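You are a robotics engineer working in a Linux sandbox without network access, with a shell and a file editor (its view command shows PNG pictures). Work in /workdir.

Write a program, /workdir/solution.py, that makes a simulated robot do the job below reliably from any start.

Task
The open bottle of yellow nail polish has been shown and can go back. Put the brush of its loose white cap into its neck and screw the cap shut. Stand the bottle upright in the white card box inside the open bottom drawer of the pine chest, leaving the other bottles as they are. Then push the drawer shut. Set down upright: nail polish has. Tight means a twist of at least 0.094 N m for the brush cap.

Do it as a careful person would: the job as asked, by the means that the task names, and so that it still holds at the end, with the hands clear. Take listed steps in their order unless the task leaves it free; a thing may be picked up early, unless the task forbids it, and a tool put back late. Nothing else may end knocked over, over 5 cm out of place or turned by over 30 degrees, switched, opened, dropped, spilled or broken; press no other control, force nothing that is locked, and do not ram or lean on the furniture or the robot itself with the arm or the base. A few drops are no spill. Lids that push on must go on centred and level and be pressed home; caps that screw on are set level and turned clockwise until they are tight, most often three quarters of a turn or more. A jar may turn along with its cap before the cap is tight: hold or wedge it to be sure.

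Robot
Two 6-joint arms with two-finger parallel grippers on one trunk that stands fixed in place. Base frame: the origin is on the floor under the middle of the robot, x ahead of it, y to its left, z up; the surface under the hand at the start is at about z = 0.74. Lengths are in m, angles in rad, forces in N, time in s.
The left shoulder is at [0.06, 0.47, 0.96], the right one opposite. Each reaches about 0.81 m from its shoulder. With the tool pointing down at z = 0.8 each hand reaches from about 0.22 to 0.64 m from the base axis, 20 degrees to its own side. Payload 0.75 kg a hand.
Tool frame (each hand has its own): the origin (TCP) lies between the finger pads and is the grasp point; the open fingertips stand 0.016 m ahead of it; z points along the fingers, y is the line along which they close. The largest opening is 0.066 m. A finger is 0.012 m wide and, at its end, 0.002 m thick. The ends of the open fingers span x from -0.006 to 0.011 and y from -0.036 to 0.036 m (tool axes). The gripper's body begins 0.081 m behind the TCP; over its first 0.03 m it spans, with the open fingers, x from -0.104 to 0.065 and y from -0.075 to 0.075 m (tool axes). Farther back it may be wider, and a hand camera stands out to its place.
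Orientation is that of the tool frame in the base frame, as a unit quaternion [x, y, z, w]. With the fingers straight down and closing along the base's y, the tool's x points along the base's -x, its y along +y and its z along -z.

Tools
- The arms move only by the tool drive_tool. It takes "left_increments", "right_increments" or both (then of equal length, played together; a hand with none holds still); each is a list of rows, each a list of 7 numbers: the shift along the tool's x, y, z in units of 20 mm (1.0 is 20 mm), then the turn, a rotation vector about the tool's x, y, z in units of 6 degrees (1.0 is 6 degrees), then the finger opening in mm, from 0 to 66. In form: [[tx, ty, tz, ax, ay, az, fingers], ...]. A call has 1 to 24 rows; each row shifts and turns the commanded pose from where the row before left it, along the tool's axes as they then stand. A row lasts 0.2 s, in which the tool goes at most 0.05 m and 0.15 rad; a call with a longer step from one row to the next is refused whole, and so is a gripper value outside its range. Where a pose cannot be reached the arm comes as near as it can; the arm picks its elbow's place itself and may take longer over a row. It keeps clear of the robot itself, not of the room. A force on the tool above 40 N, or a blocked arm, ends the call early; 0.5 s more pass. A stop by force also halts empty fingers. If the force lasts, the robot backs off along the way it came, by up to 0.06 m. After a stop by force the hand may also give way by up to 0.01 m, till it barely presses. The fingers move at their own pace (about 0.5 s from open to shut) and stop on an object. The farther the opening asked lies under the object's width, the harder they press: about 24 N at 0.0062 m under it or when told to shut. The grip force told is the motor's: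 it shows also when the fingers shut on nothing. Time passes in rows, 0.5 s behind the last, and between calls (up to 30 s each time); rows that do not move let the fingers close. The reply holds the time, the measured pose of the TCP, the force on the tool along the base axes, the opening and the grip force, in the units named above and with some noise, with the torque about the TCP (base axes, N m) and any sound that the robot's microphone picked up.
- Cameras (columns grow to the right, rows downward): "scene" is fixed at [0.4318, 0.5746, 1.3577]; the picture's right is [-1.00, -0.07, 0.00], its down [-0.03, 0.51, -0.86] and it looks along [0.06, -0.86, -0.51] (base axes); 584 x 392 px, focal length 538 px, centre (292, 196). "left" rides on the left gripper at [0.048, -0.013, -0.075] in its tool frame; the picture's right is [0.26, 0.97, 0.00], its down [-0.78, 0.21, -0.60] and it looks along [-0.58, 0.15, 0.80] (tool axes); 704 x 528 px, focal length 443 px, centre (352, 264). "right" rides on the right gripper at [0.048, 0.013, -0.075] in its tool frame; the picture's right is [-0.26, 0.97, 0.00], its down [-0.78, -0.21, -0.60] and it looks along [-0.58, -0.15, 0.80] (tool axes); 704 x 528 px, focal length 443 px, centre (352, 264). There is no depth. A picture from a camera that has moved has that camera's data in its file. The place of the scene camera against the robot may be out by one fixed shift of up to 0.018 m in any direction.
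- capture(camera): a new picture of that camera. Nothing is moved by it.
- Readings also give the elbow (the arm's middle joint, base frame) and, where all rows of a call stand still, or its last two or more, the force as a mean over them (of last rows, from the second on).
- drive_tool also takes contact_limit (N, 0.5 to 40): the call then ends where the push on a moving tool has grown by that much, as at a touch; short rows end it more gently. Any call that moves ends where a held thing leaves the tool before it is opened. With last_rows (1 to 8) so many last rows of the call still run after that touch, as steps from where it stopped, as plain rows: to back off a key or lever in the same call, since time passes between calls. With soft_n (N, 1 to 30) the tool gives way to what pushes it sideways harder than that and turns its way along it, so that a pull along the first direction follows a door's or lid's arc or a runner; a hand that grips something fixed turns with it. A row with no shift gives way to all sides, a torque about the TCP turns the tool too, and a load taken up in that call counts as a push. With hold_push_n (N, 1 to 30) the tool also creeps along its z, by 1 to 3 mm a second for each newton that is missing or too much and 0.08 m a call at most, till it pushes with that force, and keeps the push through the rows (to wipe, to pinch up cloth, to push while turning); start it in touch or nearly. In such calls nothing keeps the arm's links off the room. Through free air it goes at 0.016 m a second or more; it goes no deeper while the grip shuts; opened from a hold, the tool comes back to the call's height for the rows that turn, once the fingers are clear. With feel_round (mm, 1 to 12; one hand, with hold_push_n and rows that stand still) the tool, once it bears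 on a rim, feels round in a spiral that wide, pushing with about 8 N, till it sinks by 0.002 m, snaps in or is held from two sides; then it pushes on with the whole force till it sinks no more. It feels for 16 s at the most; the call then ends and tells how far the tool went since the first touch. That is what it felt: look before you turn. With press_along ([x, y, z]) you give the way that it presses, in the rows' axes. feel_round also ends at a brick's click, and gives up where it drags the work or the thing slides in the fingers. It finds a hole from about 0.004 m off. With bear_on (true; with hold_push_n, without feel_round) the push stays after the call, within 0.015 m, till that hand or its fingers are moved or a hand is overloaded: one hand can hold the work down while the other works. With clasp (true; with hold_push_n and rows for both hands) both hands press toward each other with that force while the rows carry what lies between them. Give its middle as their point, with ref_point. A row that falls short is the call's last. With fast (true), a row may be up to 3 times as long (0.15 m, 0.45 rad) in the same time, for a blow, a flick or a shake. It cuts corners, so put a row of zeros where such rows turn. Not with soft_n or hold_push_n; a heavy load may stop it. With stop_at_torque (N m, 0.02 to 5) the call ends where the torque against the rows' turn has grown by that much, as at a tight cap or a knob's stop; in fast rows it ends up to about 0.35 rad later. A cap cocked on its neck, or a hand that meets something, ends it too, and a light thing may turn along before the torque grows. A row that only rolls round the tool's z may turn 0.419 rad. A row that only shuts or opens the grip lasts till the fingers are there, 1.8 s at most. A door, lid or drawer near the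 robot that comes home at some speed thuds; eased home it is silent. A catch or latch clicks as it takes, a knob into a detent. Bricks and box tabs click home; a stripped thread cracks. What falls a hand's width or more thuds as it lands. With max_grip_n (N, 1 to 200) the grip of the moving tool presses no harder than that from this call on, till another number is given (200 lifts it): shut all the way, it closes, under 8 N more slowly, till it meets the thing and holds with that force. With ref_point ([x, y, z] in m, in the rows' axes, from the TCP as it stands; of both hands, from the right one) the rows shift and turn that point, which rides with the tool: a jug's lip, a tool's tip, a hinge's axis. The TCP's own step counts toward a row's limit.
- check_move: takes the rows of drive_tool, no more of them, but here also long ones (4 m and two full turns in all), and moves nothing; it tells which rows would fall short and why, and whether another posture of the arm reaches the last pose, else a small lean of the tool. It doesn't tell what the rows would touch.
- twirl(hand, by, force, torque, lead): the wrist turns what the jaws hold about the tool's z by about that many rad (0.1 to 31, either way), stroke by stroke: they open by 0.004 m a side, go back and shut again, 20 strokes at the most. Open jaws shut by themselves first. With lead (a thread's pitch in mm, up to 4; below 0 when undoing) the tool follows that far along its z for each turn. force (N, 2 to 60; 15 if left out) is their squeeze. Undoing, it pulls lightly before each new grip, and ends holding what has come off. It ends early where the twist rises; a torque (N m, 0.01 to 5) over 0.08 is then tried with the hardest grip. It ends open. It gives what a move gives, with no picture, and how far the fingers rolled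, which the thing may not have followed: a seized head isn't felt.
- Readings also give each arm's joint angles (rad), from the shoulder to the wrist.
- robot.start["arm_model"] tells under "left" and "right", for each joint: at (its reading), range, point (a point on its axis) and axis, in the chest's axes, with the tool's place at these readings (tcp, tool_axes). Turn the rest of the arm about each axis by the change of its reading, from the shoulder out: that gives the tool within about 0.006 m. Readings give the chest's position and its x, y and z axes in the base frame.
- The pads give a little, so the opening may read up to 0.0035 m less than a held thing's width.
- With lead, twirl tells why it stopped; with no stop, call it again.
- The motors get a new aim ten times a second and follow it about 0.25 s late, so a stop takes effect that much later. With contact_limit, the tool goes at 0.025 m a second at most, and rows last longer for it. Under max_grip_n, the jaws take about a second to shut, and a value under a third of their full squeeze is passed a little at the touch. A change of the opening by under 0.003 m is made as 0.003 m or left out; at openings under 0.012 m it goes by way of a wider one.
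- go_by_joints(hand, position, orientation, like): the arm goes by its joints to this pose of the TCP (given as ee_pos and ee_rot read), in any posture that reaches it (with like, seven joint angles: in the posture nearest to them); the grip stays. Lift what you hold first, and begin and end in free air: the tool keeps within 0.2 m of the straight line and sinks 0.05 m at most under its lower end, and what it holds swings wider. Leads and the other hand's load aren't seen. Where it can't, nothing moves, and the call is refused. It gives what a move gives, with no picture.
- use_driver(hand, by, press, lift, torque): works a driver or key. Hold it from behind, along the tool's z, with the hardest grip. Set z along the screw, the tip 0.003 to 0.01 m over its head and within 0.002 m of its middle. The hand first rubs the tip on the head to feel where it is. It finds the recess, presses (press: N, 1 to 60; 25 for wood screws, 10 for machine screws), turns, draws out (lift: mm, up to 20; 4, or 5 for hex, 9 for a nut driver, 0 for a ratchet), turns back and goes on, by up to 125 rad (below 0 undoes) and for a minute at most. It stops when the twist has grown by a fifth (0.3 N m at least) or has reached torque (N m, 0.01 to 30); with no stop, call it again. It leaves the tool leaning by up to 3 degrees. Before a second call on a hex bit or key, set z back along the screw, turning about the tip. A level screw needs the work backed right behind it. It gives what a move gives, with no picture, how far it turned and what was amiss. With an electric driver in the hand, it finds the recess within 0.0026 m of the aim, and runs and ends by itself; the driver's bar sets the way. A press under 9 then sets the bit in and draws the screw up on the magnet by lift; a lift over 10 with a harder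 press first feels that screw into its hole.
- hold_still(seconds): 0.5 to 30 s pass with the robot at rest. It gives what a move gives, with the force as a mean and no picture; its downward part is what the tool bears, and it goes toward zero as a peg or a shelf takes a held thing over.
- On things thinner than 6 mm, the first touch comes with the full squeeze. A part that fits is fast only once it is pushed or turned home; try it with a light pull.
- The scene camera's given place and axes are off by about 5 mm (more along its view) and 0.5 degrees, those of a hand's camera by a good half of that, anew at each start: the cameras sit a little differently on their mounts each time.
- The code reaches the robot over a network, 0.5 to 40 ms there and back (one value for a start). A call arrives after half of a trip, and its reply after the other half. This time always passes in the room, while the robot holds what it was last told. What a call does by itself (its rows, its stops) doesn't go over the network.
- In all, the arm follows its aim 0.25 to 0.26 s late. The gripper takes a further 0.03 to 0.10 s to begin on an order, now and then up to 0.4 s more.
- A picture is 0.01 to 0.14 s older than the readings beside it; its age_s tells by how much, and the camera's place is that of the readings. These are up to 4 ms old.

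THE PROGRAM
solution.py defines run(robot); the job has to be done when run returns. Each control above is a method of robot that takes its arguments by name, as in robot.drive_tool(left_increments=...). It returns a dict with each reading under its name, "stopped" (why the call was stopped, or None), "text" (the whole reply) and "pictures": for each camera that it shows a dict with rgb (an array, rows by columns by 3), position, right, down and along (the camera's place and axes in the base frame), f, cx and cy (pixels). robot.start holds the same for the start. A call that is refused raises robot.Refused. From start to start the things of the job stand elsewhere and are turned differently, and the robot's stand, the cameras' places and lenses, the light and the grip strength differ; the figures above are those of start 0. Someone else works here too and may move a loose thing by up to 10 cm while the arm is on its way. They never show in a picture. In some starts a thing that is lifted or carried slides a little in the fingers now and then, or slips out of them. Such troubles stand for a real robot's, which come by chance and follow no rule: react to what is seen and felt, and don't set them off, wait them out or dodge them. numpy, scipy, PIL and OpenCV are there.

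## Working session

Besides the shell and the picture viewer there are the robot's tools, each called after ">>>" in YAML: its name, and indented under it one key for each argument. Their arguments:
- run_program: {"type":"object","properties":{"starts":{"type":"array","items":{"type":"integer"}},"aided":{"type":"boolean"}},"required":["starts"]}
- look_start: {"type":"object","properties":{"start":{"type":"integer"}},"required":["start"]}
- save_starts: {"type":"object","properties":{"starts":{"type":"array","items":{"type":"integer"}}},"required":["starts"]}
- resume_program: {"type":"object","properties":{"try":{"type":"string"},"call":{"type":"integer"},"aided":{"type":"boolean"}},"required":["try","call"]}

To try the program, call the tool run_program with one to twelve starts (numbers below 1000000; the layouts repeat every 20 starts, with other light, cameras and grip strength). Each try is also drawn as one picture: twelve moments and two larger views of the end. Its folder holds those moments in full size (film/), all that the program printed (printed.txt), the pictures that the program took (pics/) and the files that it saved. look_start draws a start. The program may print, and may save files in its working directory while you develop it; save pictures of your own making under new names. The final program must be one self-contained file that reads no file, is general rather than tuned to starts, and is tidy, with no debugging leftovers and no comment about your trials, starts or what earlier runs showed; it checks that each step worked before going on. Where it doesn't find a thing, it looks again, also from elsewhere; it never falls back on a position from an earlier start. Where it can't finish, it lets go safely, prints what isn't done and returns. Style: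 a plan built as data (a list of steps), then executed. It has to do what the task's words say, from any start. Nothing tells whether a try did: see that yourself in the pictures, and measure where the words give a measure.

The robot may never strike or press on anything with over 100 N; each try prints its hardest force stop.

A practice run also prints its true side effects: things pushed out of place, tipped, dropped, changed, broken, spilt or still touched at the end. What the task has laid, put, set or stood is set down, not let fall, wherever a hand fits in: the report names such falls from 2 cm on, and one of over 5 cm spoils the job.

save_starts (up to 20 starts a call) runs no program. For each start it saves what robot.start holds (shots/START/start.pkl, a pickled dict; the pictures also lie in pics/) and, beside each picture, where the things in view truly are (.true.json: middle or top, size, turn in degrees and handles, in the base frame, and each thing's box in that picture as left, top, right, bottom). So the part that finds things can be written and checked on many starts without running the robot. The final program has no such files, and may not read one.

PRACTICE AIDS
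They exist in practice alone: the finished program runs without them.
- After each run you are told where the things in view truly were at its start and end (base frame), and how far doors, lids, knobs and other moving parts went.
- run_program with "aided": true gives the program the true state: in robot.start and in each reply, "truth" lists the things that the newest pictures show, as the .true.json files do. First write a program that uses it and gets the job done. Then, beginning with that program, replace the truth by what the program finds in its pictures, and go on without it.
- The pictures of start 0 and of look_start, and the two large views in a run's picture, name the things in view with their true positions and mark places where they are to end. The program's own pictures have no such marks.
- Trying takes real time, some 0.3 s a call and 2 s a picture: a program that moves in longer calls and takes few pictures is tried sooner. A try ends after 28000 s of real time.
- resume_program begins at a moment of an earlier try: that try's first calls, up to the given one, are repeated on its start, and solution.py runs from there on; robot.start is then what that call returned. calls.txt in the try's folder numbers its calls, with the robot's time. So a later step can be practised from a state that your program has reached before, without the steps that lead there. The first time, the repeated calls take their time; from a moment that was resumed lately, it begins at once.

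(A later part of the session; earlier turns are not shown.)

```bash
cd /workdir && ls && cat g5.py && cat g2.py && wc -l p*.py dev.py
```

```text
M.pkl
b1.py
b2.py
c4.py
c5.py
c6.py
chk.py
crops.py
dev.py
e.py
ed.py
f1.py
f2.py
f3.py
f4.py
f5.py
f6.py
f7.py
f8.py
g1.py
g2.py
g3.py
g4.py
g5.py
k1.py
kin.py
lc.sh
lg.sh
m2.py
mk.sh
mont.py
off.py
old
p0_head.py
p1_vision.py
p2_things.py
p3_arm.py
p4_skills.py
p5_steps.py
pics
ref.pkl
runs
sh.py
shape.pkl
shots
show.py
shr.py
solution.py
start0
summ.py
t1.py
t2.py
t3.py
t4.py
v
x1.py
x2.py
x3.py
from g2 import *
import time
exec(open('p5_steps.py').read())
class Done(Exception): pass
def grip_fallen(job,arm,flip,tilt): 
    f=sys._getframe(1).f_locals
    raise Done('%s f%.0f t%.2f'%(arm.hand[0],flip,tilt)+(' s%.1f m%.0f'%(f['spin'],f['merit'](arm,flip,tilt,f['spin'])+8*abs(tilt)+2*abs(f['spin'])) if 'spin' in f else ''))
for fr in [427,-248],[477,-198]:
  job.front=upright([*fr,926])
  for x,y in (fr[0]-15,-160),(fr[0]-40,-130),(fr[0]-70,-120),(fr[0]+20,10),(330,-250),(215,-50),(240,60),(300,0),(330,180):
    out=[];t=time.time()
    for yaw in 0,45,90,180,-135,-45:
        job.cap=lying(np.array([x,y,753.]),44,np.radians(yaw))
        try: pick_up_fallen(job)
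        except (Done,Trouble) as e: out.append(str(e)[:22])
    print(x,y,' | '.join(out),'%.1fs'%((time.time()-t)/6))
import pickle,json,sys
for f in('p0_head.py','p1_vision.py','p2_things.py','p3_arm.py','p4_skills.py'): exec(open('/workdir/'+f).read())
np.set_printoptions(precision=1,suppress=True,linewidth=200)
def pic(run,t):
    b=f"runs/{run}/pics/{t[:-1]}_{'left' if t[-1]=='l' else 'right'}";j=json.load(open(b+'.json'));j['rgb']=cv2.imread(b+'.png')[...,::-1].copy();return j
class R: start=pickle.load(open('shots/3/start.pkl','rb'));Refused=Exception
job=Job(R);job.capped=True
if __name__=='__main__':
    print(pic('038_start203','372r').keys())
    for t in '372r','405r','447r':
        v=View(pic('038_start203',t));fr=upright([427,-248,926]);f=find_fallen_bottle(v,fr);print(t,f.score,f.pose.at,np.degrees(heading(f.pose.axes[:,2])),place(f.pose,[0,0,-49]))
    v=View(pic('038_start203','372r'));job.front=fr;job.cap=find_fallen_bottle(v,fr).pose
    for flip in 0,np.pi:
        print([(t,round(room(job,fallen_grasp(job,job.right,flip,t),CAP_OPENING))) for t in np.arange(-1.2,1.25,.15).round(2).tolist()])
  103 p0_head.py
  140 p1_vision.py
  175 p2_things.py
  268 p3_arm.py
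  342 p4_skills.py
  473 p5_steps.py
   91 dev.py
 1592 total
```

```bash
cd /workdir && cat p5_steps.py
```

```text
# ---------------------------------------------------------------- the steps

def get_ready(job):
    """Park the hands, and find from their own fingertips where their cameras sit."""
    for arm in job.arms:
        arm.fingers(WIDE_OPEN)
        for aside in 0, -50, 50:
            arm.glide(Pose(PARK[arm.hand].at + [aside, 0, 0], PARK[arm.hand].axes), pace=40)
            view = arm.look()
            fit = refine(view, fingertips_outline(arm.width), view.tool, [9, 9, 9, 1e-5, 1e-5, 1e-5], (30, 20, 10, 5, 3, 2))
            if fit.score > 0.6:
                break
        arm.lens = Pose(local(sure(fit, "fingertip"), view.camera.at), arm.lens.axes)


def find_drawer(job):
    """Two looks at the drawer's front tell its place, and the skew of the right hand."""
    arm = job.right
    for viewpoint in ((340, -430, 1120), 1.2), ((390, -330, 1100), 1.57, -0.2), ((330, -260, 1100), 0.0, -0.1):
        fit = find_front(look_from(job, arm, *viewpoint))
        if fit.score > 0.88:
            break
    job.front, looks = arm.level(sure(fit, "drawer", 0.8)), []
    for along in -130, 20:
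        view = look_from(job, arm, place(job.front, [-70, along, 140]), 1.57)
        job.front = arm.level(sure(spot_front(view, job.front), "drawer", 0.8))
        looks.append((arm.tool.at, job.front.at - arm.tool.at))
    (first, seen_first), (second, seen_second) = looks
    job.front = arm.correct(turn(UP * wrap(heading(second - first) - heading(seen_first - seen_second))), job.front)
    arm.usual_skew = arm.skew


def survey_box(job):
    """Gives the view in which the card box was found."""
    for x, y in (55, -70), (65, -40), (45, -100):
        view = look_from(job, job.right, place(job.front, [x, y, 115]), 1.57, -0.05)
        view.screen(place(job.front, FRONT))
        fit = on_table(view, find_box(view, job.front), BOX_RIM)
        if fit.score > 0.7:
            break
    job.box = sure(fit, "card box", 0.6)
    return view


def find_berth(job):
    view = survey_box(job)
    job.berth, length = free_place(view, job.box)
    check(length > 45, "there is no free place in the card box")


def find_things(job):
    """Find the bottle on the table, and its cap unless that is in a hand."""
    viewpoints = [(job.right, (300, -170, 1050), 1.57, -0.2), (job.right, (270, -120, 1020), 0.6, -0.1),
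                  (job.right, (330, -90, 1000), 2.6, -0.1), (job.right, (300, -330, 1060), 1.57, -0.3),
                  (job.right, (290, -40, 1000), 1.57, -0.1), (job.left, (300, 220, 1030), -1.57, -0.2)]
    withdraw(job)
    cap = bottle = fallen_cap = fallen_bottle = NOTHING
    for arm, *viewpoint in viewpoints:
        view = look_from(job, arm, *viewpoint)
        bottle = best([bottle, find_bottle(view, job.front)])
        cap = Fit(job.cap, 1.0) if job.held else best([cap, find_cap(view, job.front)])
        if cap.score > 0.9 and bottle.score > 0.65:
            break
        fallen_bottle = best([fallen_bottle, find_fallen_bottle(view, job.front)])
        if fallen_bottle.score > 0.8:
            break
        if bottle.score > 0.65 and not job.screwed:
            fallen_cap = best([fallen_cap, find_fallen_cap(view, job.front, bottle.pose)])
    if fallen_bottle.score > (0.6 if job.screwed else 0.68) and cap.score < 0.9:
        job.cap, job.capped, job.fallen = fallen_bottle.pose, True, True
    else:
        job.fallen = fallen_cap.score > cap.score
        job.cap, job.bottle = sure(best([cap, fallen_cap]), "cap", 0.7), sure(bottle, "bottle")
        job.capped = not job.held and not job.fallen and np.hypot(*(job.cap.at - job.bottle.at)[:2]) < 25
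        check(job.capped or not job.screwed, "the capped bottle is not found")


def pick_up_fallen(job):
    """The left hand takes what has fallen over. If it has no room or reach for that, the thing is first moved into the open."""
    others, tool = [] if job.capped else [job.bottle], fallen_grasp(job, job.left, 0, 0)
    if room(job, tool, CAP_OPENING, others) < 8 or not job.left.reaches(tool):
        move_fallen(job, others)
    grip_fallen(job, job.left, 0, 0)
    job.aloft = True
    rise(job.left)


def hand_over_fallen(job):
    """The left hand turns on its side, which brings the thing upright, and the right hand takes it by the cap."""
    bottle, job.bottle = job.bottle, upright(OFFER - UP * (SHUT_HEIGHT if job.capped else SIDE_GRIP + SKIRT_LENGTH - 5), SIDE)
    turn_sideways(job)
    job.left.move(beside(job, 0), across=4, along=4, degrees=2)
    job.right.fingers(CAP_OPENING)
    job.right.glide(Pose(place(upright(OFFER, 2.3), [-20, 0, 90]), down(2.3)))
    for slack in 55, 15, 10:
        job.cap = upright(OFFER)
        see_cap(job, job.right.look(), slack, 20, 0.2)
        if lean(job.cap) < 2 and np.linalg.norm(job.cap.at - OFFER) < 10:
            break
        tool, rotation = job.left.tool, righting(job.cap)
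        job.left.move(Pose(OFFER + rotation @ (tool.at - job.cap.at), rotation @ tool.axes), across=2, along=3, degrees=1)
        job.cap = upright(OFFER)
    grip_cap(job, job.right, 2.3, depth=CAP_GRIP if job.capped else -2)
    job.fallen, job.aloft = False, job.capped
    if not job.capped:
        job.bottle = bottle
        job.left.fingers(WIDE_OPEN)
        park(job.left)


def fetch_bottle(job):
    """Choose the hand for the cap. If the bottle is too far for it, the other hand brings the bottle nearer."""
    def drawbacks(arm):
        return arm.distance(job.cap.at) > FULL_REACH, arm.distance(job.bottle.at) > REACH, arm is job.left

    if not job.held:
        job.worker = min(job.arms, key=drawbacks)
    helper = job.left if job.worker is job.right else job.right
    if job.worker.distance(job.bottle.at) > REACH:
        move_bottle(job, helper, open_place(job, job.bottle.at, job.arms, [] if job.held else [job.cap]))
    park(helper)


def pick_up_cap(job):
    arm = job.worker
    yaw = free_yaw(job, arm, job.cap.at - UP * CAP_GRIP, CAP_OPENING, [job.bottle])
    arm.fingers(CAP_OPENING)
    hover(arm, job.cap.at, yaw)
    see_cap(job, arm.look(), 40, 15, 0.1)
    check(lean(job.cap) < 15, "the cap leans")
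    job.cap = arm.level(job.cap)
    grip_cap(job, arm, yaw, standing=True)
    rise(arm)
    see_held_cap(job, arm.look())


def insert_brush(job):
    arm = job.worker
    hover(arm, job.bottle.at, free_yaw(job, arm, job.bottle.at + UP * (LOOSE_HEIGHT - CAP_GRIP), CAP_OPENING))
    see_on_table(job, arm, 40)
    arm.move(carry_cap(job, arm, job.bottle.at + UP * (NECK_HEIGHT + CAP_LENGTH + 12)), across=2, along=3, degrees=1.5)
    see_on_table(job, arm, 12)
    for length in CAP_LENGTH, STEM_LENGTH:
        for _ in range(4):
            if over_rim(job, length)[2] > -1.2:
                line_up(job, arm, length, arm.slant(job.bottle.at + UP * NECK_HEIGHT), 0.7)
                arm.dip(over_rim(job, length)[2].clip(0) + 4.5)
                see_both(job, arm)
        check(over_rim(job, length)[2] < -1.2, "the brush catches on the neck")


def seat_cap(job):
    """Hold the cap right over the neck and let it slide onto the thread.

    If it lodges on the rim, it leans to the side it was off to: take it again and aim a little the other way.
    """
    arm, aside = job.worker, np.zeros(3)
    if not job.held:
        arm = job.right if job.right.distance(job.bottle.at) < REACH else job.left
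        park(job.left if arm is job.right else job.right)
        arm.fingers(CAP_OPENING)
        hover(arm, job.bottle.at, free_yaw(job, arm, job.cap.at - UP * CAP_GRIP, CAP_OPENING))
        see_on_table(job, arm, 40)
    for _ in range(6):
        if job.held:
            line_up(job, arm, SKIRT_LENGTH, -UP, 0.45, aside)
            release(job, arm, CAP_OPENING)
            job.capped = True
            see_on_table(job, arm, 6)
        cap = relative(job.bottle, job.cap)
        if cap.at[2] < LOOSE_HEIGHT + 2.5 and lean(cap) < 4.5:
            return
        aside = 0.5 * aside - 0.35 * unit(job.cap.axes[:, 2] * [1, 1, 0])
        grip_cap(job, arm, arm.yaw)
        see_both(job, arm)
    raise Trouble("the cap does not settle on the thread")


def make_room(job):
    """Move the bottle to where the right hand can turn all round it."""
    arm = job.right if job.right.distance(job.bottle.at) < REACH else job.left
    if not is_open(job, job.bottle.at):
        move_bottle(job, arm, open_place(job, job.bottle.at, {arm, job.right}))
    park(job.left)


def screw_down(job):
    """Turn the cap under a light press, stroke by stroke, until the thread has drawn it well down."""
    arm, press = job.right, -UP * 8
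    yaw = arm.bearing(job.cap.at) + 2.8
    if np.hypot(*(arm.tool.at - job.cap.at)[:2]) > 8 or arm.tool.at[2] > HOVER - 10:
        arm.fingers(CAP_OPENING)
        hover(arm, job.cap.at, yaw)
        see_on_table(job, arm, 40)
    for _ in range(4):
        grip_cap(job, arm, yaw)
        arm.send([arm.pushing(arm.q, press * part) for part in (0.5, 1, 1)])
        arm.roll(arm.q, 5.6, press)
        arm.send([arm.pushing(arm.q, press * part) for part in (0.5, 0, 0)])
        view = arm.look()
        see_held_cap(job, view)
        if see_capped_bottle(job, arm, view) < LOOSE_HEIGHT - 0.9:
            job.screwed = True
            return
        release(job, arm, CAP_OPENING)
    raise Trouble("the cap does not screw down")


def hold_out(job):
    """Lift the bottle by its cap and offer it, upright and square, to the left hand."""
    arm = job.right
    if job.left.opening == 0:
        job.left.fingers(WIDE_OPEN)
    park(job.left)
    if not job.aloft:
        arm.move(raised(arm.tool, 15), pace=4, across=5, along=4, degrees=2)
        view = arm.look()
        see_held_cap(job, view)
        job.capped = False
        check(see_capped_bottle(job, arm, view, 16) < LOOSE_HEIGHT + 2, "the bottle has not come up with the cap")
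        job.capped = job.aloft = True
        rise(arm)
    for _ in range(3):
        spin = wrap(2.3 - arm.yaw)
        spin -= wrap(heading(job.bottle.axes[:, 0]) + spin - SIDE, np.pi / 2)
        arm.move(carry_cap(job, arm, OFFER, spin), pace=25, across=3, along=4, degrees=1)
        view = arm.look()
        see_held_cap(job, view)
        see_capped_bottle(job, arm, view)
        if lean(job.cap) < 2.5 and abs(wrap(heading(job.bottle.axes[:, 0]) - SIDE, np.pi / 2)) < 0.1:
            return


def hold_body(job):
    """The left hand takes the bottle's body from the side. It learns its skew from where the right hand has the bottle."""
    def sight(slack, deep, tilt):
        guesses = leanings(upright(job.bottle.at, SIDE), tilt)
        return spot(arm.beyond_fingers(arm.look()), body_outline, guesses, slack, deep, tilt)

    arm = job.left
    arm.fingers(WIDE_OPEN)
    turn_sideways(job)
    for aside in 0, 35, -35:
        arm.move(beside(job, 100, 25, aside), across=4, along=4, degrees=2)
        fit = sight(65, 20, 0.1)
        if fit.score > 0.7:
            break
    seen, wrist = sure(fit, "bottle"), place(arm.tool, [0, 0, -170])
    job.bottle = arm.correct(turn(np.cross(unit(seen.at - wrist), unit(job.bottle.at - wrist))), seen)
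    for distance, above in (70, 15), (30, 0):
        arm.move(beside(job, distance, above), across=3, along=3, degrees=1.5)
        job.bottle = arm.level(sure(sight(14, 12, 0.06), "bottle"))
    arm.move(beside(job, 0), across=0.8, degrees=1)
    arm.fingers(0)
    if not 23 < arm.width < 27:
        arm.fingers(WIDE_OPEN)
        raise Trouble("the left fingers have not closed on the bottle's sides")


def tighten(job):
    """Turn on until the twist stays well above the wrist's own friction: then the cap is tight, and the fingers slip on it."""
    arm, stride = job.right, 0.12
    for _ in range(3):
        release(job, arm, CAP_OPENING)
        q, idle, twists = arm.roll(arm.q, -2.9 - arm.q[5]), [], []
        for _ in range(5):
            q = arm.roll(q, stride)
            idle.append(arm.twist)
        see_cap(job, arm.look(), 8)
        grip_cap(job, arm, arm.yaw)
        q = arm.q
        while q[5] < 2.9:
            q = arm.roll(q, stride)
            twists.append(arm.twist - np.mean(idle))
            if any(len(twists) >= count and np.median(twists[-count:]) > least for count, least in ((3, 0.14), (9, 0.1))):
                return
    raise Trouble("the cap does not get tight")


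def take_back(job):
    """Grip the cap afresh, turned as the box needs it and leaning out for reach, and let the left hand go."""
    arm = job.right
    release(job, arm, CAP_OPENING)
    see_cap(job, arm.look(), 8)
    grip_cap(job, arm, np.pi, -0.1)
    job.left.fingers(WIDE_OPEN)
    park(job.left)
    for _ in range(2):
        view = arm.look()
        see_held_cap(job, view)
        if see_capped_bottle(job, arm, view) < LOOSE_HEIGHT - 0.9:
            return
    raise Trouble("the cap is not shut")


def stand_in_box(job):
    def over(height):
        return carry_cap(job, arm, place(job.box, job.berth) + UP * (SHUT_HEIGHT + height), wrap(np.pi - arm.yaw))

    def box_is_below():
        arm.glide(over(160), pace=20)
        view = arm.look()
        see_held_cap(job, view)
        arm.beyond_fingers(view).screen(place(job.cap, GLASS - UP * SHUT_HEIGHT))
        fit = on_table(view, spot_box(view, job.box), BOX_RIM)
        return fit.score > 0.5 and np.linalg.norm(fit.pose.at - job.box.at) < 12

    arm = job.right
    rise(arm, over(160).at[2])
    if not box_is_below():
        in_drawer = relative(job.front, job.box)
        find_drawer(job)
        job.box = compose(job.front, in_drawer)
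        if not box_is_below():
            survey_box(job)
            arm.glide(over(160), pace=20)
    for height in 45, 10:
        arm.move(over(height), pace=height / 3, across=2, along=2.5, degrees=1.2)
        see_held_cap(job, arm.look())
    arm.glide(over(-2), pace=2)
    release(job, arm, 30)
    job.aloft = False


def check_berth(job):
    arm, foot = job.right, place(job.box, job.berth)
    for height in 50, 90:
        job.cap = upright(foot + UP * SHUT_HEIGHT)
        arm.glide(Pose(job.cap.at + UP * height, arm.tool.axes), pace=5)
        fit = spot(arm.look(), cap_outline, [job.cap], 12, 8, 0.08, 1e-4)
        if fit.score > 0.6 and lean(fit.pose) < 6 and all(abs((fit.pose.at - job.cap.at) @ job.box.axes) < [15, 20, 8]):
            return rise(arm, FRONT_TOP + 70)
    raise Trouble("the bottle does not stand in the box")


def shut_drawer(job):
    """Push slowly on the front beside the knob, until the drawer holds the hand up."""
    arm, way = job.right, job.front.axes[:, 0]
    axes, start = down(heading(way), 1.4), place(job.front, [-45, -65, -45])
    park(arm)
    arm.fingers(0)
    ahead = Pose(np.array([PARK["right"].at[0] + 50, start[1], FRONT_TOP + 75]), axes)
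    arm.swing(arm.solve(ahead, like=WRIST_LEVEL))
    arm.move(Pose(start, axes), across=3, along=3, degrees=2)
    with suppress(Stopped):
        for stretch in np.arange(0, 360, 0.5).reshape(-1, 24):
            path = [arm.chain.inverse(Pose(start + way * along, arm.skew.T @ axes), arm.q)[0] for along in stretch]
            arm.send([q + arm.lead_for(np.sign(path[-1] - path[0])) for q in path], contact_limit=5 if stretch[0] > 50 else 40)
    job.front = Pose(job.front.at + way * max(0, local(job.front, place(arm.tool, [0, 0, 16]))[0]), job.front.axes)
    park(arm)
    arm.fingers(WIDE_OPEN)
    for viewpoint, pitch in ((-260, -20, 90), 0.65), ((-280, -10, 60), 0.8):
        if is_flush(look_from(job, arm, place(job.front, viewpoint), 0, pitch), job.front):
            return
    raise Trouble("the drawer's front is not flush with the chest")


def clear_hands(job):
    for arm in job.arms:
        park(arm)
        arm.fingers(WIDE_OPEN)


# ---------------------------------------------------------------- the plan

def always(job):
    return True


def never(job):
    return False


def right_has_bottle(job):
    return job.aloft and job.right.grips


def left_has_bottle(job):
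    return job.aloft and job.left.grips


def has_fallen(job):
    return job.fallen


def cap_is_off(job):
    return not job.capped


def cap_stands_apart(job):
    return not job.capped and not job.held


def bottle_stands(job):
    return not job.aloft


def left_is_free(job):
    return not left_has_bottle(job)


# After a setback the work is taken up again at the last step, up to the failed one, that can start from how things are.
Step = namedtuple("Step", "name act needed can_restart")
PLAN = [
    Step("get the hands ready", get_ready, always, always),
    Step("find the drawer", find_drawer, always, always),
    Step("find a place in the card box", find_berth, always, always),
    Step("find the bottle and its cap", find_things, always, always),
    Step("pick up what has fallen over", pick_up_fallen, has_fallen, never),
    Step("bring it upright", hand_over_fallen, has_fallen, never),
    Step("bring the bottle within reach", fetch_bottle, cap_is_off, never),
    Step("pick up the cap", pick_up_cap, cap_stands_apart, never),
    Step("put the brush into the neck", insert_brush, cap_is_off, never),
    Step("set the cap on the neck", seat_cap, bottle_stands, never),
    Step("make room around the bottle", make_room, bottle_stands, never),
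    Step("screw the cap down", screw_down, bottle_stands, never),
    Step("lift the bottle", hold_out, left_is_free, right_has_bottle),
    Step("hold the bottle with the left hand", hold_body, left_is_free, never),
    Step("tighten the cap", tighten, always, left_has_bottle),
    Step("take the bottle back", take_back, always, left_has_bottle),
    Step("stand the bottle in the card box", stand_in_box, always, right_has_bottle),
    Step("see that the bottle stands in the box", check_berth, always, always),
    Step("push the drawer shut", shut_drawer, always, always),
    Step("take the hands away", clear_hands, always, always),
]
SETBACKS_A_STEP = 3
SETBACKS = Trouble, ValueError, IndexError, cv2.error       # an outline that cannot be fitted at all is one, too


def take_stock(job):
    reply = job.left.robot.hold_still(seconds=0.5)
    for arm in job.arms:
        arm.read(reply)
        arm.adrift, arm.lead = True, arm.LEAD.copy()
    if not job.worker.grips:
        job.held = None


def give_up(job, steps):
    print("Not done: " + "; ".join(step.name for step in steps if step.needed(job)))
    for _ in range(2):
        try:
            withdraw(job)
            set_down(job, job.worker)
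            return clear_hands(job)
        except SETBACKS as trouble:
            print(f"Could not let go: {trouble}")
            take_stock(job)


def execute(job, index=0):
    setbacks = Counter()
    while index < len(PLAN):
        step = PLAN[index]
        try:
            if step.needed(job):
                step.act(job)
            index += 1
        except SETBACKS as trouble:
            print(f"Could not {step.name}: {trouble}")
            take_stock(job)
            setbacks[step.name] += 1
            if setbacks[step.name] > SETBACKS_A_STEP:
                return give_up(job, PLAN[index:])
            while not PLAN[index].can_restart(job):
                index -= 1
    print("The bottle is shut tight and stands in the card box, and the drawer is shut.")


def run(robot):
    execute(Job(robot))
```

```bash
cd /workdir && cat p4_skills.py; cat dev.py
```

```text
# ---------------------------------------------------------------- seeing and handling

CAP_GRIP = 10.0                             # the grasp point, below the cap's top
BODY_GRIP, SIDE_GRIP = 33.0, 18.0           # the same above the bottle's foot, for a hand from above and from the side
CAP_OPENING, BODY_OPENING = 44, 52
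HOVER = TABLE + 125                         # from here up the gripper's body passes over the drawer
REACH, FULL_REACH = 570, 595                # from the shoulder, for a hand pointing down: over the bottle, and at the table
PLATE = upright([0, 0, TABLE]), (180, 800, 97)    # the robot's own base, with the margin that the arms keep from it
OFFER, SIDE = np.array([300.0, 0, 980]), 1.4      # where the left hand is offered the bottle, and the side it comes from
WRIST_LEVEL = 0.6, 0.6, 2.5, 0.8, -1.4, 0         # the right arm's posture, roughly, with the fingers pointing ahead
PARK = {"left": Pose(np.array([280.0, 310, 990]), down(0.6)), "right": Pose(np.array([300.0, -300, 1050]), down(1.57, -0.2))}


class Job:
    """The arms, and what is known of the things."""

    def __init__(self, robot):
        self.arms = self.left, self.right = Arm(robot, "left"), Arm(robot, "right")
        self.worker = self.right            # the hand that has the cap in its care
        self.front = self.box = self.berth = self.cap = self.bottle = None
        self.held = None                    # the cap's pose in that hand, while it is there
        self.capped = False                 # the cap is on the bottle
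        self.screwed = False                # and so far down the thread that it cannot come off
        self.fallen = False                 # the cap lies on its side, with the bottle if it is on that
        self.aloft = False                  # the bottle has been lifted off the table


def sure(fit, name, score=0.55):
    check(fit.score > score, f"the {name} is not seen where it should be")
    return fit.pose


def raised(pose, by):
    return Pose(pose.at + UP * by, pose.axes)


def see_cap(job, view, slack, deep=6, tilt=0.0, slides=(0,)):
    fit = NOTHING
    for slid in slides:
        guess = compose(job.cap, upright(-UP * slid))
        guesses = leanings(guess, tilt, SKIRT_LENGTH) if tilt else [guess]
        fit = best([fit, spot(view, cap_outline, guesses, slack, deep, 0.1, 1e-4)])
        if fit.score > 0.8:
            break
    job.cap = sure(fit, "cap")
    view.screen(place(job.cap, CAP))


def see_held_cap(job, view):
    """The cap may have slid or turned in the fingers since it was last seen."""
    job.cap = compose(view.tool, job.held)
    see_cap(job, view, 6, 5, 0.12, slides=(0, 8, 16))
    job.held = relative(view.tool, job.cap)
    view.screen(place(job.cap, BRUSH))


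def see_bottle(job, arm, view, slack, deep=5, any_turn=False, tilt=0.003):
    guesses = quarter_turns(job.bottle) if any_turn else [job.bottle]
    job.bottle = sure(spot(arm.beyond_fingers(view), bottle_outline, guesses, slack, deep, tilt), "bottle", 0.5)


def see_capped_bottle(job, arm, view, deep=5):
    """Find the bottle under the cap that has just been seen; gives the height of the two together."""
    job.bottle = Pose(place(job.cap, [0, 0, -LOOSE_HEIGHT]), job.cap.axes)
    see_bottle(job, arm, view, 3 + deep / 2, deep, any_turn=True, tilt=0.01)
    return local(job.bottle, job.cap.at)[2]


def see_on_table(job, arm, slack):
    """Look at the standing bottle, which shows the true upright, and at its cap if that is on it or in the hand."""
    view, deep, wide = arm.look(), 5 + slack / 4, slack > 15
    job.bottle = upright(job.bottle.at, heading(job.bottle.axes[:, 0]))
    if arm.grips:
        see_held_cap(job, view)
    elif job.capped:
        job.cap = upright(job.bottle.at + UP * (LOOSE_HEIGHT + 3))
        see_cap(job, view, slack, deep + 3, 0.15)
        job.bottle = Pose(job.cap.at - UP * (LOOSE_HEIGHT + 3), job.bottle.axes)
        slack, deep = 10, 8
    see_bottle(job, arm, view, slack, deep, any_turn=True, tilt=0.1 if wide or not job.capped else 0.01)
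    if wide or not job.capped:
        check(lean(job.bottle) < 15, "the bottle leans")
        cap = relative(job.bottle, job.cap)
        job.bottle = arm.level(job.bottle)
        if arm.grips or job.capped:
            job.cap = compose(job.bottle, cap)


def hand_cloud(opening):
    """Points on the outside of the gripper, in the tool's frame."""
    sections = [block(xs, np.array([-1, 1]) * (opening / 2 + y), [z]) for xs, y, z in
                (((-2, 8), 2, 16), ((-9, 12), 10, -4), ((-16, 16), 19, -24), ((-21, 21), 23, -40), ((-25, 25), 26, -60))]
    parts = [block(xs, ys, (z, z - 25, z - 50)) for xs, ys, z in
             (((-26, 0, 26), range(-75, 76, 15), -79), ((-38, 38), (-30, 0, 30), -88), ((50, 66), (-21, 0, 21), -72),
              (range(-120, -40, 15), (-25, 0, 25), -95))]
    return np.vstack(sections + parts)


def gap(points, solids):
    """How far the points keep from these boxes; below 0 if they reach into one."""
    beyond = np.vstack([abs(local(pose, points)) - half for pose, half in solids])
    return (np.linalg.norm(beyond.clip(0), axis=1) + beyond.max(1).clip(max=0)).min()


def drawer_and_knob(job):
    return [(compose(job.front, upright([150, 0, -100])), (150, 170, 100)), (compose(job.front, upright([-20, 0, -56])), 21)]


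def room(job, tool, opening, others=()):
    """How far a hand at this pose keeps from the drawer, the robot's base and other things, and its body from the table."""
    standing = [(upright([*thing.at[:2], TABLE]), (14, 14, CAP_LENGTH)) for thing in others]
    cloud = hand_cloud(opening)
    points = place(tool, cloud)
    return min(gap(points, [*drawer_and_knob(job), PLATE, *standing]), points[cloud[:, 2] < -50, 2].min() - TABLE)


def free_yaw(job, arm, at, opening, others=(), square_to=None, near=None):
    """The hand's turn that leaves it most room at a place, if need be with the fingers square to a thing."""
    def merit(yaw):
        askew = 0 if square_to is None else abs(wrap(yaw - heading(square_to.axes[:, 0]), np.pi / 2))
        clear = room(job, Pose(at, down(yaw)), opening, others)
        return min(clear, 30) + 5 * min(clear, 6) - abs(yaw - arm.bearing(at)) - 30 * askew

    yaws = arm.bearing(at) + np.arange(-2.8, 2.81, 0.04)
    return max((yaw for yaw in yaws if near is None or abs(wrap(yaw - near)) < 0.6), key=merit)


def rise(arm, z=HOVER):
    if arm.tool.at[2] < z - 5:
        arm.shift(UP * (z - arm.tool.at[2]), pace=10)


def hover(arm, at, yaw):
    rise(arm)
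    arm.glide(Pose(np.array([*at[:2], HOVER]), down(yaw)))


def park(arm):
    home = PARK[arm.hand]
    if arm.sideways:
        fingers = arm.tool.axes[:, 2]
        arm.shift(-70 * fingers, pace=15)
        arm.shift(-70 * fingers + 60 * UP)
        if arm.hand == "left":
            arm.skew = np.eye(3)
    if arm.q[4] < 0:
        arm.swing(arm.solve(home, like=arm.from_above(home)))
    elif np.linalg.norm(arm.tool.at - home.at) > 20:
        rise(arm)
        arm.glide(home, pace=40)


def look_from(job, arm, at, yaw, pitch=0.0):
    park(job.left if arm is job.right else job.right)
    arm.glide(Pose(np.array(at, float), down(yaw, pitch)), pace=40)
    view = arm.beyond_fingers(arm.look())
    if arm.grips:
        view.screen(place(compose(view.tool, job.held), np.vstack([CAP, GLASS - UP * SHUT_HEIGHT if job.aloft else BRUSH])))
    return view


def release(job, arm, opening):
    arm.fingers(opening)
    if arm is job.worker:
        job.held = None


def carry_cap(job, arm, top, spin=0.0):
    """The tool's pose that has the held cap upright, turned by `spin`, with its top at this place."""
    axes = turn(UP * spin) @ righting(compose(arm.tool, job.held)) @ arm.tool.axes
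    return Pose(top - axes @ job.held.at, axes)


def grip_cap(job, arm, yaw, pitch=0.0, depth=CAP_GRIP, standing=False):
    """Close in on the cap from above, or from around it, and grip it. A cap that stands free shows the true upright."""
    for above in [40] * int(arm.tool.at[2] > job.cap.at[2] + 20) + [0] * 4:
        goal = Pose(place(job.cap, [0, 0, -depth]) + UP * above, down(yaw, pitch))
        arm.move(goal, **({"across": 2, "along": 4, "degrees": 1.5} if above else {}))
        see_cap(job, arm.look(), 8)
        if standing:
            check(lean(job.cap) < 6, "the cap leans")
            job.cap = arm.level(job.cap)
        miss = local(arm.tool, place(job.cap, [0, 0, -depth]))
        if np.hypot(*miss[:2]) < 0.9 and abs(miss[2]) < 2.2:
            break
    check(np.hypot(*miss[:2]) < 2.5, "the fingers do not line up with the cap")
    job.worker, job.held = arm, relative(arm.tool, job.cap)
    arm.fingers(0)
    check(15 < arm.width < 19, f"the fingers have closed to {arm.width:.1f} mm, not on the cap")


def see_both(job, arm):
    view = arm.look()
    see_held_cap(job, view)
    see_bottle(job, arm, view, 4)


def over_rim(job, length):
    """From the middle of the neck's rim to the point of the cap that is `length` below its top."""
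    return place(job.cap, [0, 0, -length]) - place(job.bottle, [0, 0, NECK_HEIGHT])


def line_up(job, arm, length, way, allowed, aside=0.0):
    """Bring that point of the held cap just over the rim, so that it goes in on this way down, unless it is in already."""
    for _ in range(4):
        apart = over_rim(job, length) - aside
        if apart[2] < -1.2 or (apart[2] < 4.5 and np.linalg.norm(apart + way * apart[2]) < allowed):
            return
        top = place(job.bottle, [0, 0, NECK_HEIGHT]) + aside - 2.5 * way + UP * length
        arm.move(carry_cap(job, arm, top), pace=4, across=0.7 * allowed, along=1.8, degrees=1,
                 beyond=length - CAP_GRIP, way=way)
        see_both(job, arm)


def put_aside(arm, goal, thing):
    """Lift the gripped thing a little, set it down again with the hand at `goal`, and give its new pose."""
    start = arm.tool
    for pose, pace in (start, 4), (goal, 10):
        arm.move(raised(pose, 15), pace, across=3, along=3, degrees=1.5)
    arm.glide(raised(goal, -2), pace=2)
    arm.fingers(BODY_OPENING)
    arm.glide(raised(arm.tool, 50), pace=10)
    return compose(goal, relative(start, thing))


def move_bottle(job, arm, to):
    """Take the bottle by its body and stand it at another place."""
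    others = [] if job.capped or job.held else [job.cap]
    park(job.left if arm is job.right else job.right)
    arm.fingers(BODY_OPENING)
    hover(arm, job.bottle.at, free_yaw(job, arm, job.bottle.at + UP * BODY_GRIP, BODY_OPENING, others, job.bottle))
    for slack, height in (40, 85), (8, BODY_GRIP):
        see_on_table(job, arm, slack)
        at = np.maximum(job.bottle.at, [PLATE[1][0] + 28, -np.inf, -np.inf])
        yaw = free_yaw(job, arm, at + UP * BODY_GRIP, BODY_OPENING, others, job.bottle, near=arm.yaw)
        arm.move(Pose(at + UP * height, down(yaw)), across=1.2, degrees=1.5)
    arm.fingers(0)
    check(22 < arm.width < 35, f"the fingers have closed to {arm.width:.1f} mm, not on the bottle")
    job.bottle = put_aside(arm, Pose(arm.tool.at + to - job.bottle.at, arm.tool.axes), job.bottle)
    see_on_table(job, arm, 8)


def open_place(job, near, arms, others=()):
    """The nearest place on the table that these arms reach with ease and where a hand can turn all round."""
    places = [at for at in block(range(240, 350, 10), range(-130, 50, 10), [near[2]])
              if is_open(job, at, 15) and all(arm.distance(at) < REACH - 10 for arm in arms)
              and all(np.hypot(*(thing.at - at)[:2]) > 70 for thing in others)]
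    check(places, "there is no open place on the table")
    return min(places, key=lambda at: np.linalg.norm(at - near))


def is_open(job, at, spare=0):
    from_drawer, from_base = gap([at + UP * 170], drawer_and_knob(job)), at[0] - PLATE[1][0]
    return min(from_drawer - 145, from_base - 52, 130 - abs(job.right.distance(at) - 430)) > spare


def fallen_grasp(job, arm, flip, tilt, back=0.0):
    """The pose for gripping the lying thing, or `back` from it. With no `flip` the cap's top is on the camera's side."""
    depth, half = (SHUT_HEIGHT - SIDE_GRIP, BODY_HALF) if job.capped else (SKIRT_LENGTH - 5, CAP_RADIUS)
    at = np.maximum(place(job.cap, [0, 0, -depth]), [-np.inf, -np.inf, TABLE + half - 2])
    yaw = arm.bearing(at) + np.clip(wrap(heading(-job.cap.axes[:, 2]) + flip - arm.bearing(at)), -2.85, 2.85)
    axes = turn([0, tilt, 0]) @ down(yaw)
    lowest = (np.vstack(finger_clouds(2 * half + 14)) @ axes[2]).min()
    return Pose(at + axes[:, 2] * ((3.5 - half - lowest) / axes[2, 2] - back), axes)


def grip_fallen(job, arm, flip, tilt):
    outline, width = (capped_outline, 2 * BODY_HALF) if job.capped else (brush_cap_outline, 2 * CAP_RADIUS)
    park(job.left if arm is job.right else job.right)
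    arm.fingers(width + 14)
    rise(arm)
    for back, slack in (110, 40), (50, 12), (20, 6):
        arm.move(fallen_grasp(job, arm, flip, tilt, back), pace=back / 4, across=back / 15, along=back / 10, degrees=2)
        guesses = [Pose(job.cap.at, turn(UP * yaw) @ job.cap.axes) for yaw in (0, -0.15, 0.15)]
        seen = sure(spot(arm.beyond_fingers(arm.look()), outline, guesses, slack, 3 + slack / 4, 0.06, 0.15), "fallen thing")
        job.cap = lying(place(seen, -UP * 35), 35, heading(seen.axes[:, 2]))
    arm.move(fallen_grasp(job, arm, flip, tilt), pace=4, across=1, along=1, degrees=1.5)
    arm.fingers(0)
    check(abs(arm.width - width) < 3.5, f"the fingers have closed to {arm.width:.1f} mm, not on the fallen thing")


def move_fallen(job, others):
    """Move the lying thing into the open, with the grasp, and the turn on the way, that leave the hand most room."""
    def path(tool, spin):
        return [Pose(tool.at + way * part, turn(UP * spin * part) @ tool.axes) for part in (0, 0.25, 0.5, 0.75, 1)]

    def merit(arm, flip, tilt, spin):
        clear = min(room(job, tool, CAP_OPENING, others) for tool in path(fallen_grasp(job, arm, flip, tilt), spin))
        return min(clear, 12) - 8 * abs(tilt) - 2 * abs(spin)

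    middle = place(job.cap, -UP * 40)
    way = open_place(job, np.array([*OFFER[:2], middle[2]]), job.arms, others) - middle
    choices = itertools.product(job.arms, (0, np.pi), np.linspace(-0.75, 0.6, 10), np.linspace(-1.2, 1.2, 7))
    for arm, flip, tilt, spin in sorted(choices, key=lambda choice: -merit(*choice)):
        if arm.reaches(*path(fallen_grasp(job, arm, flip, tilt), spin)):
            grip_fallen(job, arm, flip, tilt)
            job.cap = put_aside(arm, path(arm.tool, spin)[-1], job.cap)
            return
    raise Trouble("no hand reaches the fallen thing")


def beside(job, distance, above=0, aside=0):
    """The left hand's pose for holding the bottle from the side, or some way from it."""
    return Pose(place(upright(job.bottle.at, SIDE), [6 + distance, aside, SIDE_GRIP + above]), down(SIDE, -np.pi / 2))


def turn_sideways(job):
    park(job.left)
    job.left.skew = np.eye(3)
    job.left.glide(beside(job, 140, 60))


def set_down(job, arm):
    """Lower whatever a hand holds onto the table, a lifted bottle at an open place, and let go."""
    if arm.grips:
        height = BODY_GRIP if arm.width > 21 else (SHUT_HEIGHT if job.capped else CAP_LENGTH) - CAP_GRIP
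        if arm.sideways or job.fallen:
            height = 20
            park(arm)
        if job.aloft:
            rise(arm, FRONT_TOP + 80)
            at = open_place(job, np.array([*OFFER[:2], TABLE]), [arm])
            arm.glide(Pose(np.array([*at[:2], FRONT_TOP + 80]), down(arm.yaw)))
        arm.shift(UP * min(0, TABLE + height - arm.tool.at[2]), pace=5)
    if arm.opening == 0:
        release(job, arm, BODY_OPENING)


def withdraw(job):
    """Bring the hands back up from whatever they were at. Only a cap that is off the bottle is kept."""
    if job.left.grips and job.right.grips:
        job.left.fingers(WIDE_OPEN)
    for arm in sorted(job.arms, key=lambda arm: arm.grips):
        if job.capped or job.fallen or not (arm.grips and arm.width < 21):
            set_down(job, arm)
        if arm.sideways or job.aloft:
            park(arm)
        rise(arm)
        arm.skew = arm.usual_skew
    job.aloft = False


# ======== dev harness
import pickle,sys,io,traceback
np.set_printoptions(precision=1,suppress=True,linewidth=220)
LOG=[];NCALL=[0];SPY=[None];CUR=[''];CLOCK=[0]
import builtins
_OUT=[]
def print(*a,**k):
    if not _OUT: _OUT.append(open('dev.txt','w'))
    builtins.print(*a,file=_OUT[0],flush=True)
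    if str(a[0])[:1].isalpha(): builtins.print(*a)
def truth(T,name):
    o=[o for o in T or [] if o['name']==name and 'centre' in o and o['size'][2]<0.06 and (o['centre'][0]<460e-3 and abs(o['centre'][1])<0.3 and o['centre'][2]<.8 or o['centre'][2]>.86 or o['centre'][0]<.42 and abs(o['centre'][1])<0.3)]
    return o[0] if o else None
def tr(T): return ' '.join('%s%s y%s t%s'%(n,(np.array(o['centre'])*1000).astype(int),o['yaw'],o['tilt']) for n,o in(('B',truth(T,'nail polish bottle')),('C',truth(T,'brush cap'))) if o)
_look=Arm.look
def look(s):
    v=_look(s);r=s.robot.last;v.truth=r.get('truth');pic=dict(r['pictures'][s.hand]);pic['rgb']=cv2.imencode('.png',pic['rgb'])[1].tobytes();v.fits=[]
    LOG.append(dict(tag=f'{CUR[0]}.{len(LOG)}',hand=s.hand,pic=pic,pos=v.camera.at,axes=v.camera.axes,tool=v.tool.axes,tcp=v.tool.at,E=s.skew,truth=v.truth,width=s.width,q=s.q,cam=s.lens.at,fits=v.fits))
    print(f' look {len(LOG)-1} call {NCALL[0]} {s.hand[0]}',s.tool.at,'yaw %.0f w %.1f skew'%(np.degrees(s.yaw),s.width),np.degrees(rotvec(s.skew)),'F',s.force,'Tz %.2f G %.0f'%(s.twist,s.robot.grip[s.hand]),'|',tr(v.truth))
    return v
Arm.look=look
def logged(fn):
    depth=[0]
    def g(view,outline,guess,*a,**k):
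        depth[0]+=1;INSIDE[0]+=1
        try: f=fn(view,outline,guess,*a,**k)
        finally: depth[0]-=1;INSIDE[0]-=1
        if hasattr(view,'fits') and not INSIDE[0]:
            n=outline.__name__.split('_')[0].replace('body','bottle').replace('capped','lying');view.fits.append((n,tuple(f.pose),f.score,view.pixels(outline(view,f.pose)[0]),tuple(guess[0] if isinstance(guess,list) else guess)))
            if f.score>(.55 if n in('box','front') else .45 if 'find' in CUR[0] else 0): print(f'   {n} {f.score:.2f}',f.pose.at,'rel',local(view.tool,f.pose.at),'lean %.1f yaw %.0f'%(lean(f.pose),np.degrees(heading(f.pose.axes[:,0]))))
        return f
    return g
INSIDE=[0];refine=logged(refine);spot=logged(spot)
_settle=Arm.settle
def settle(s,goal,*a,**k):
    n=NCALL[0];e=goal.at-s.tool.at;_settle(s,goal,*a,**k);print('  settle',NCALL[0]-n,e,'->',goal.at-s.tool.at,(s.lead.ravel()*1000).round().astype(int))
Arm.settle=settle
_roll=Arm.roll
def roll(s,*a,**k):
    q=_roll(s,*a,**k);print('  roll lag %.0f Tz %.2f w %.1f'%(1000*(q[5]-s.q[5]),s.twist,s.width),s.force,tr(s.robot.last.get('truth')));return q
Arm.roll=roll
class Spy:
    def __init__(s,r): s.r=r;s.start=r.start;s.Refused=r.Refused;s.last=r.start;s.grip={'left':0,'right':0}
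    def __getattr__(s,n):
        def f(**k):
            NCALL[0]+=1;s.last=getattr(s.r,n)(**k);CLOCK[0]=s.last.get('clock',CLOCK[0])
            for h in s.grip: s.grip[h]=s.last.get(h+'_grasp_force',s.grip[h])
            if CUR[0]=='shut_drawer' and 'right_ft_force' in s.last: print('  push',np.array(s.last['right_ee_pos'])*1000,s.last['right_ft_force'])
            if s.last.get('stopped'): print('STOP',s.last['stopped'][:250])
            for l in s.last['text'].split('\n'):
                if 'out of reach' in l: print('SHORT',CUR[0],l[-100:])
                if 'sound' in l or 'heard' in l: print('SOUND',l)
            return s.last
        return f
class Pk(pickle.Pickler):
    def persistent_id(s,o):
        if isinstance(o,Spy): return 'robot'
        if isinstance(o,type) and o in(Job,Arm,Chain,Pose,Fit): return o.__name__
class Un(pickle.Unpickler):
    def persistent_load(s,n): return SPY[0] if n=='robot' else globals()[n]
def wrapped(i,step):
    def act(job):
        CUR[0]=step.act.__name__;print(f'== {i} {step.name}: call {NCALL[0]} t {CLOCK[0]}')
        with open(f'job{NCALL[0]}.pkl','wb') as f: Pk(f).dump((step.name,job))
        return step.act(job)
    return step._replace(act=act)
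PLAN=[wrapped(i,s) for i,s in enumerate(PLAN)]
_run=run
def run(robot):
    SPY[0]=Spy(robot)
    try:
        if RESUME and RESUME[0]=='fresh':
            class R: start=pickle.load(open(f'/workdir/shots/{RESUME[1]}/start.pkl','rb'))
            job=Job(R)
            for a in job.arms: a.robot=SPY[0];a.read(robot.start);a.aim=a.reading
            job.screwed=job.capped=len(RESUME)>2;execute(job)
        elif RESUME:
            C=[(int(c),*Un(open(f'/workdir/runs/{r}/job{c}.pkl','rb')).load()) for r,c in zip(RESUME[::2],RESUME[1::2])]
            NCALL[0],i,job=min(C,key=lambda c:sum(np.linalg.norm(a.reading.at-1000*np.array(robot.start[a.hand+'_ee_pos'])) for a in c[2].arms))
            for a in job.arms: a.adrift=True;a.fell_short=False;a.read(robot.start);a.aim=a.reading
            if isinstance(i,int): i=i if i<4 else i+2
            else: i=[s.name for s in PLAN].index(i)
            if not hasattr(job,'screwed'):
                job.screwed=False
                for a in job.arms: a.usual_skew=a.skew
            execute(job,i)
        else: _run(SPY[0])
    except Exception: print('CRASH in',CUR[0],''.join(traceback.format_exc().splitlines(True)[-7:]))
    finally: pickle.dump(LOG,open('log.pkl','wb'));print('END call',NCALL[0],'t',CLOCK[0])
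```

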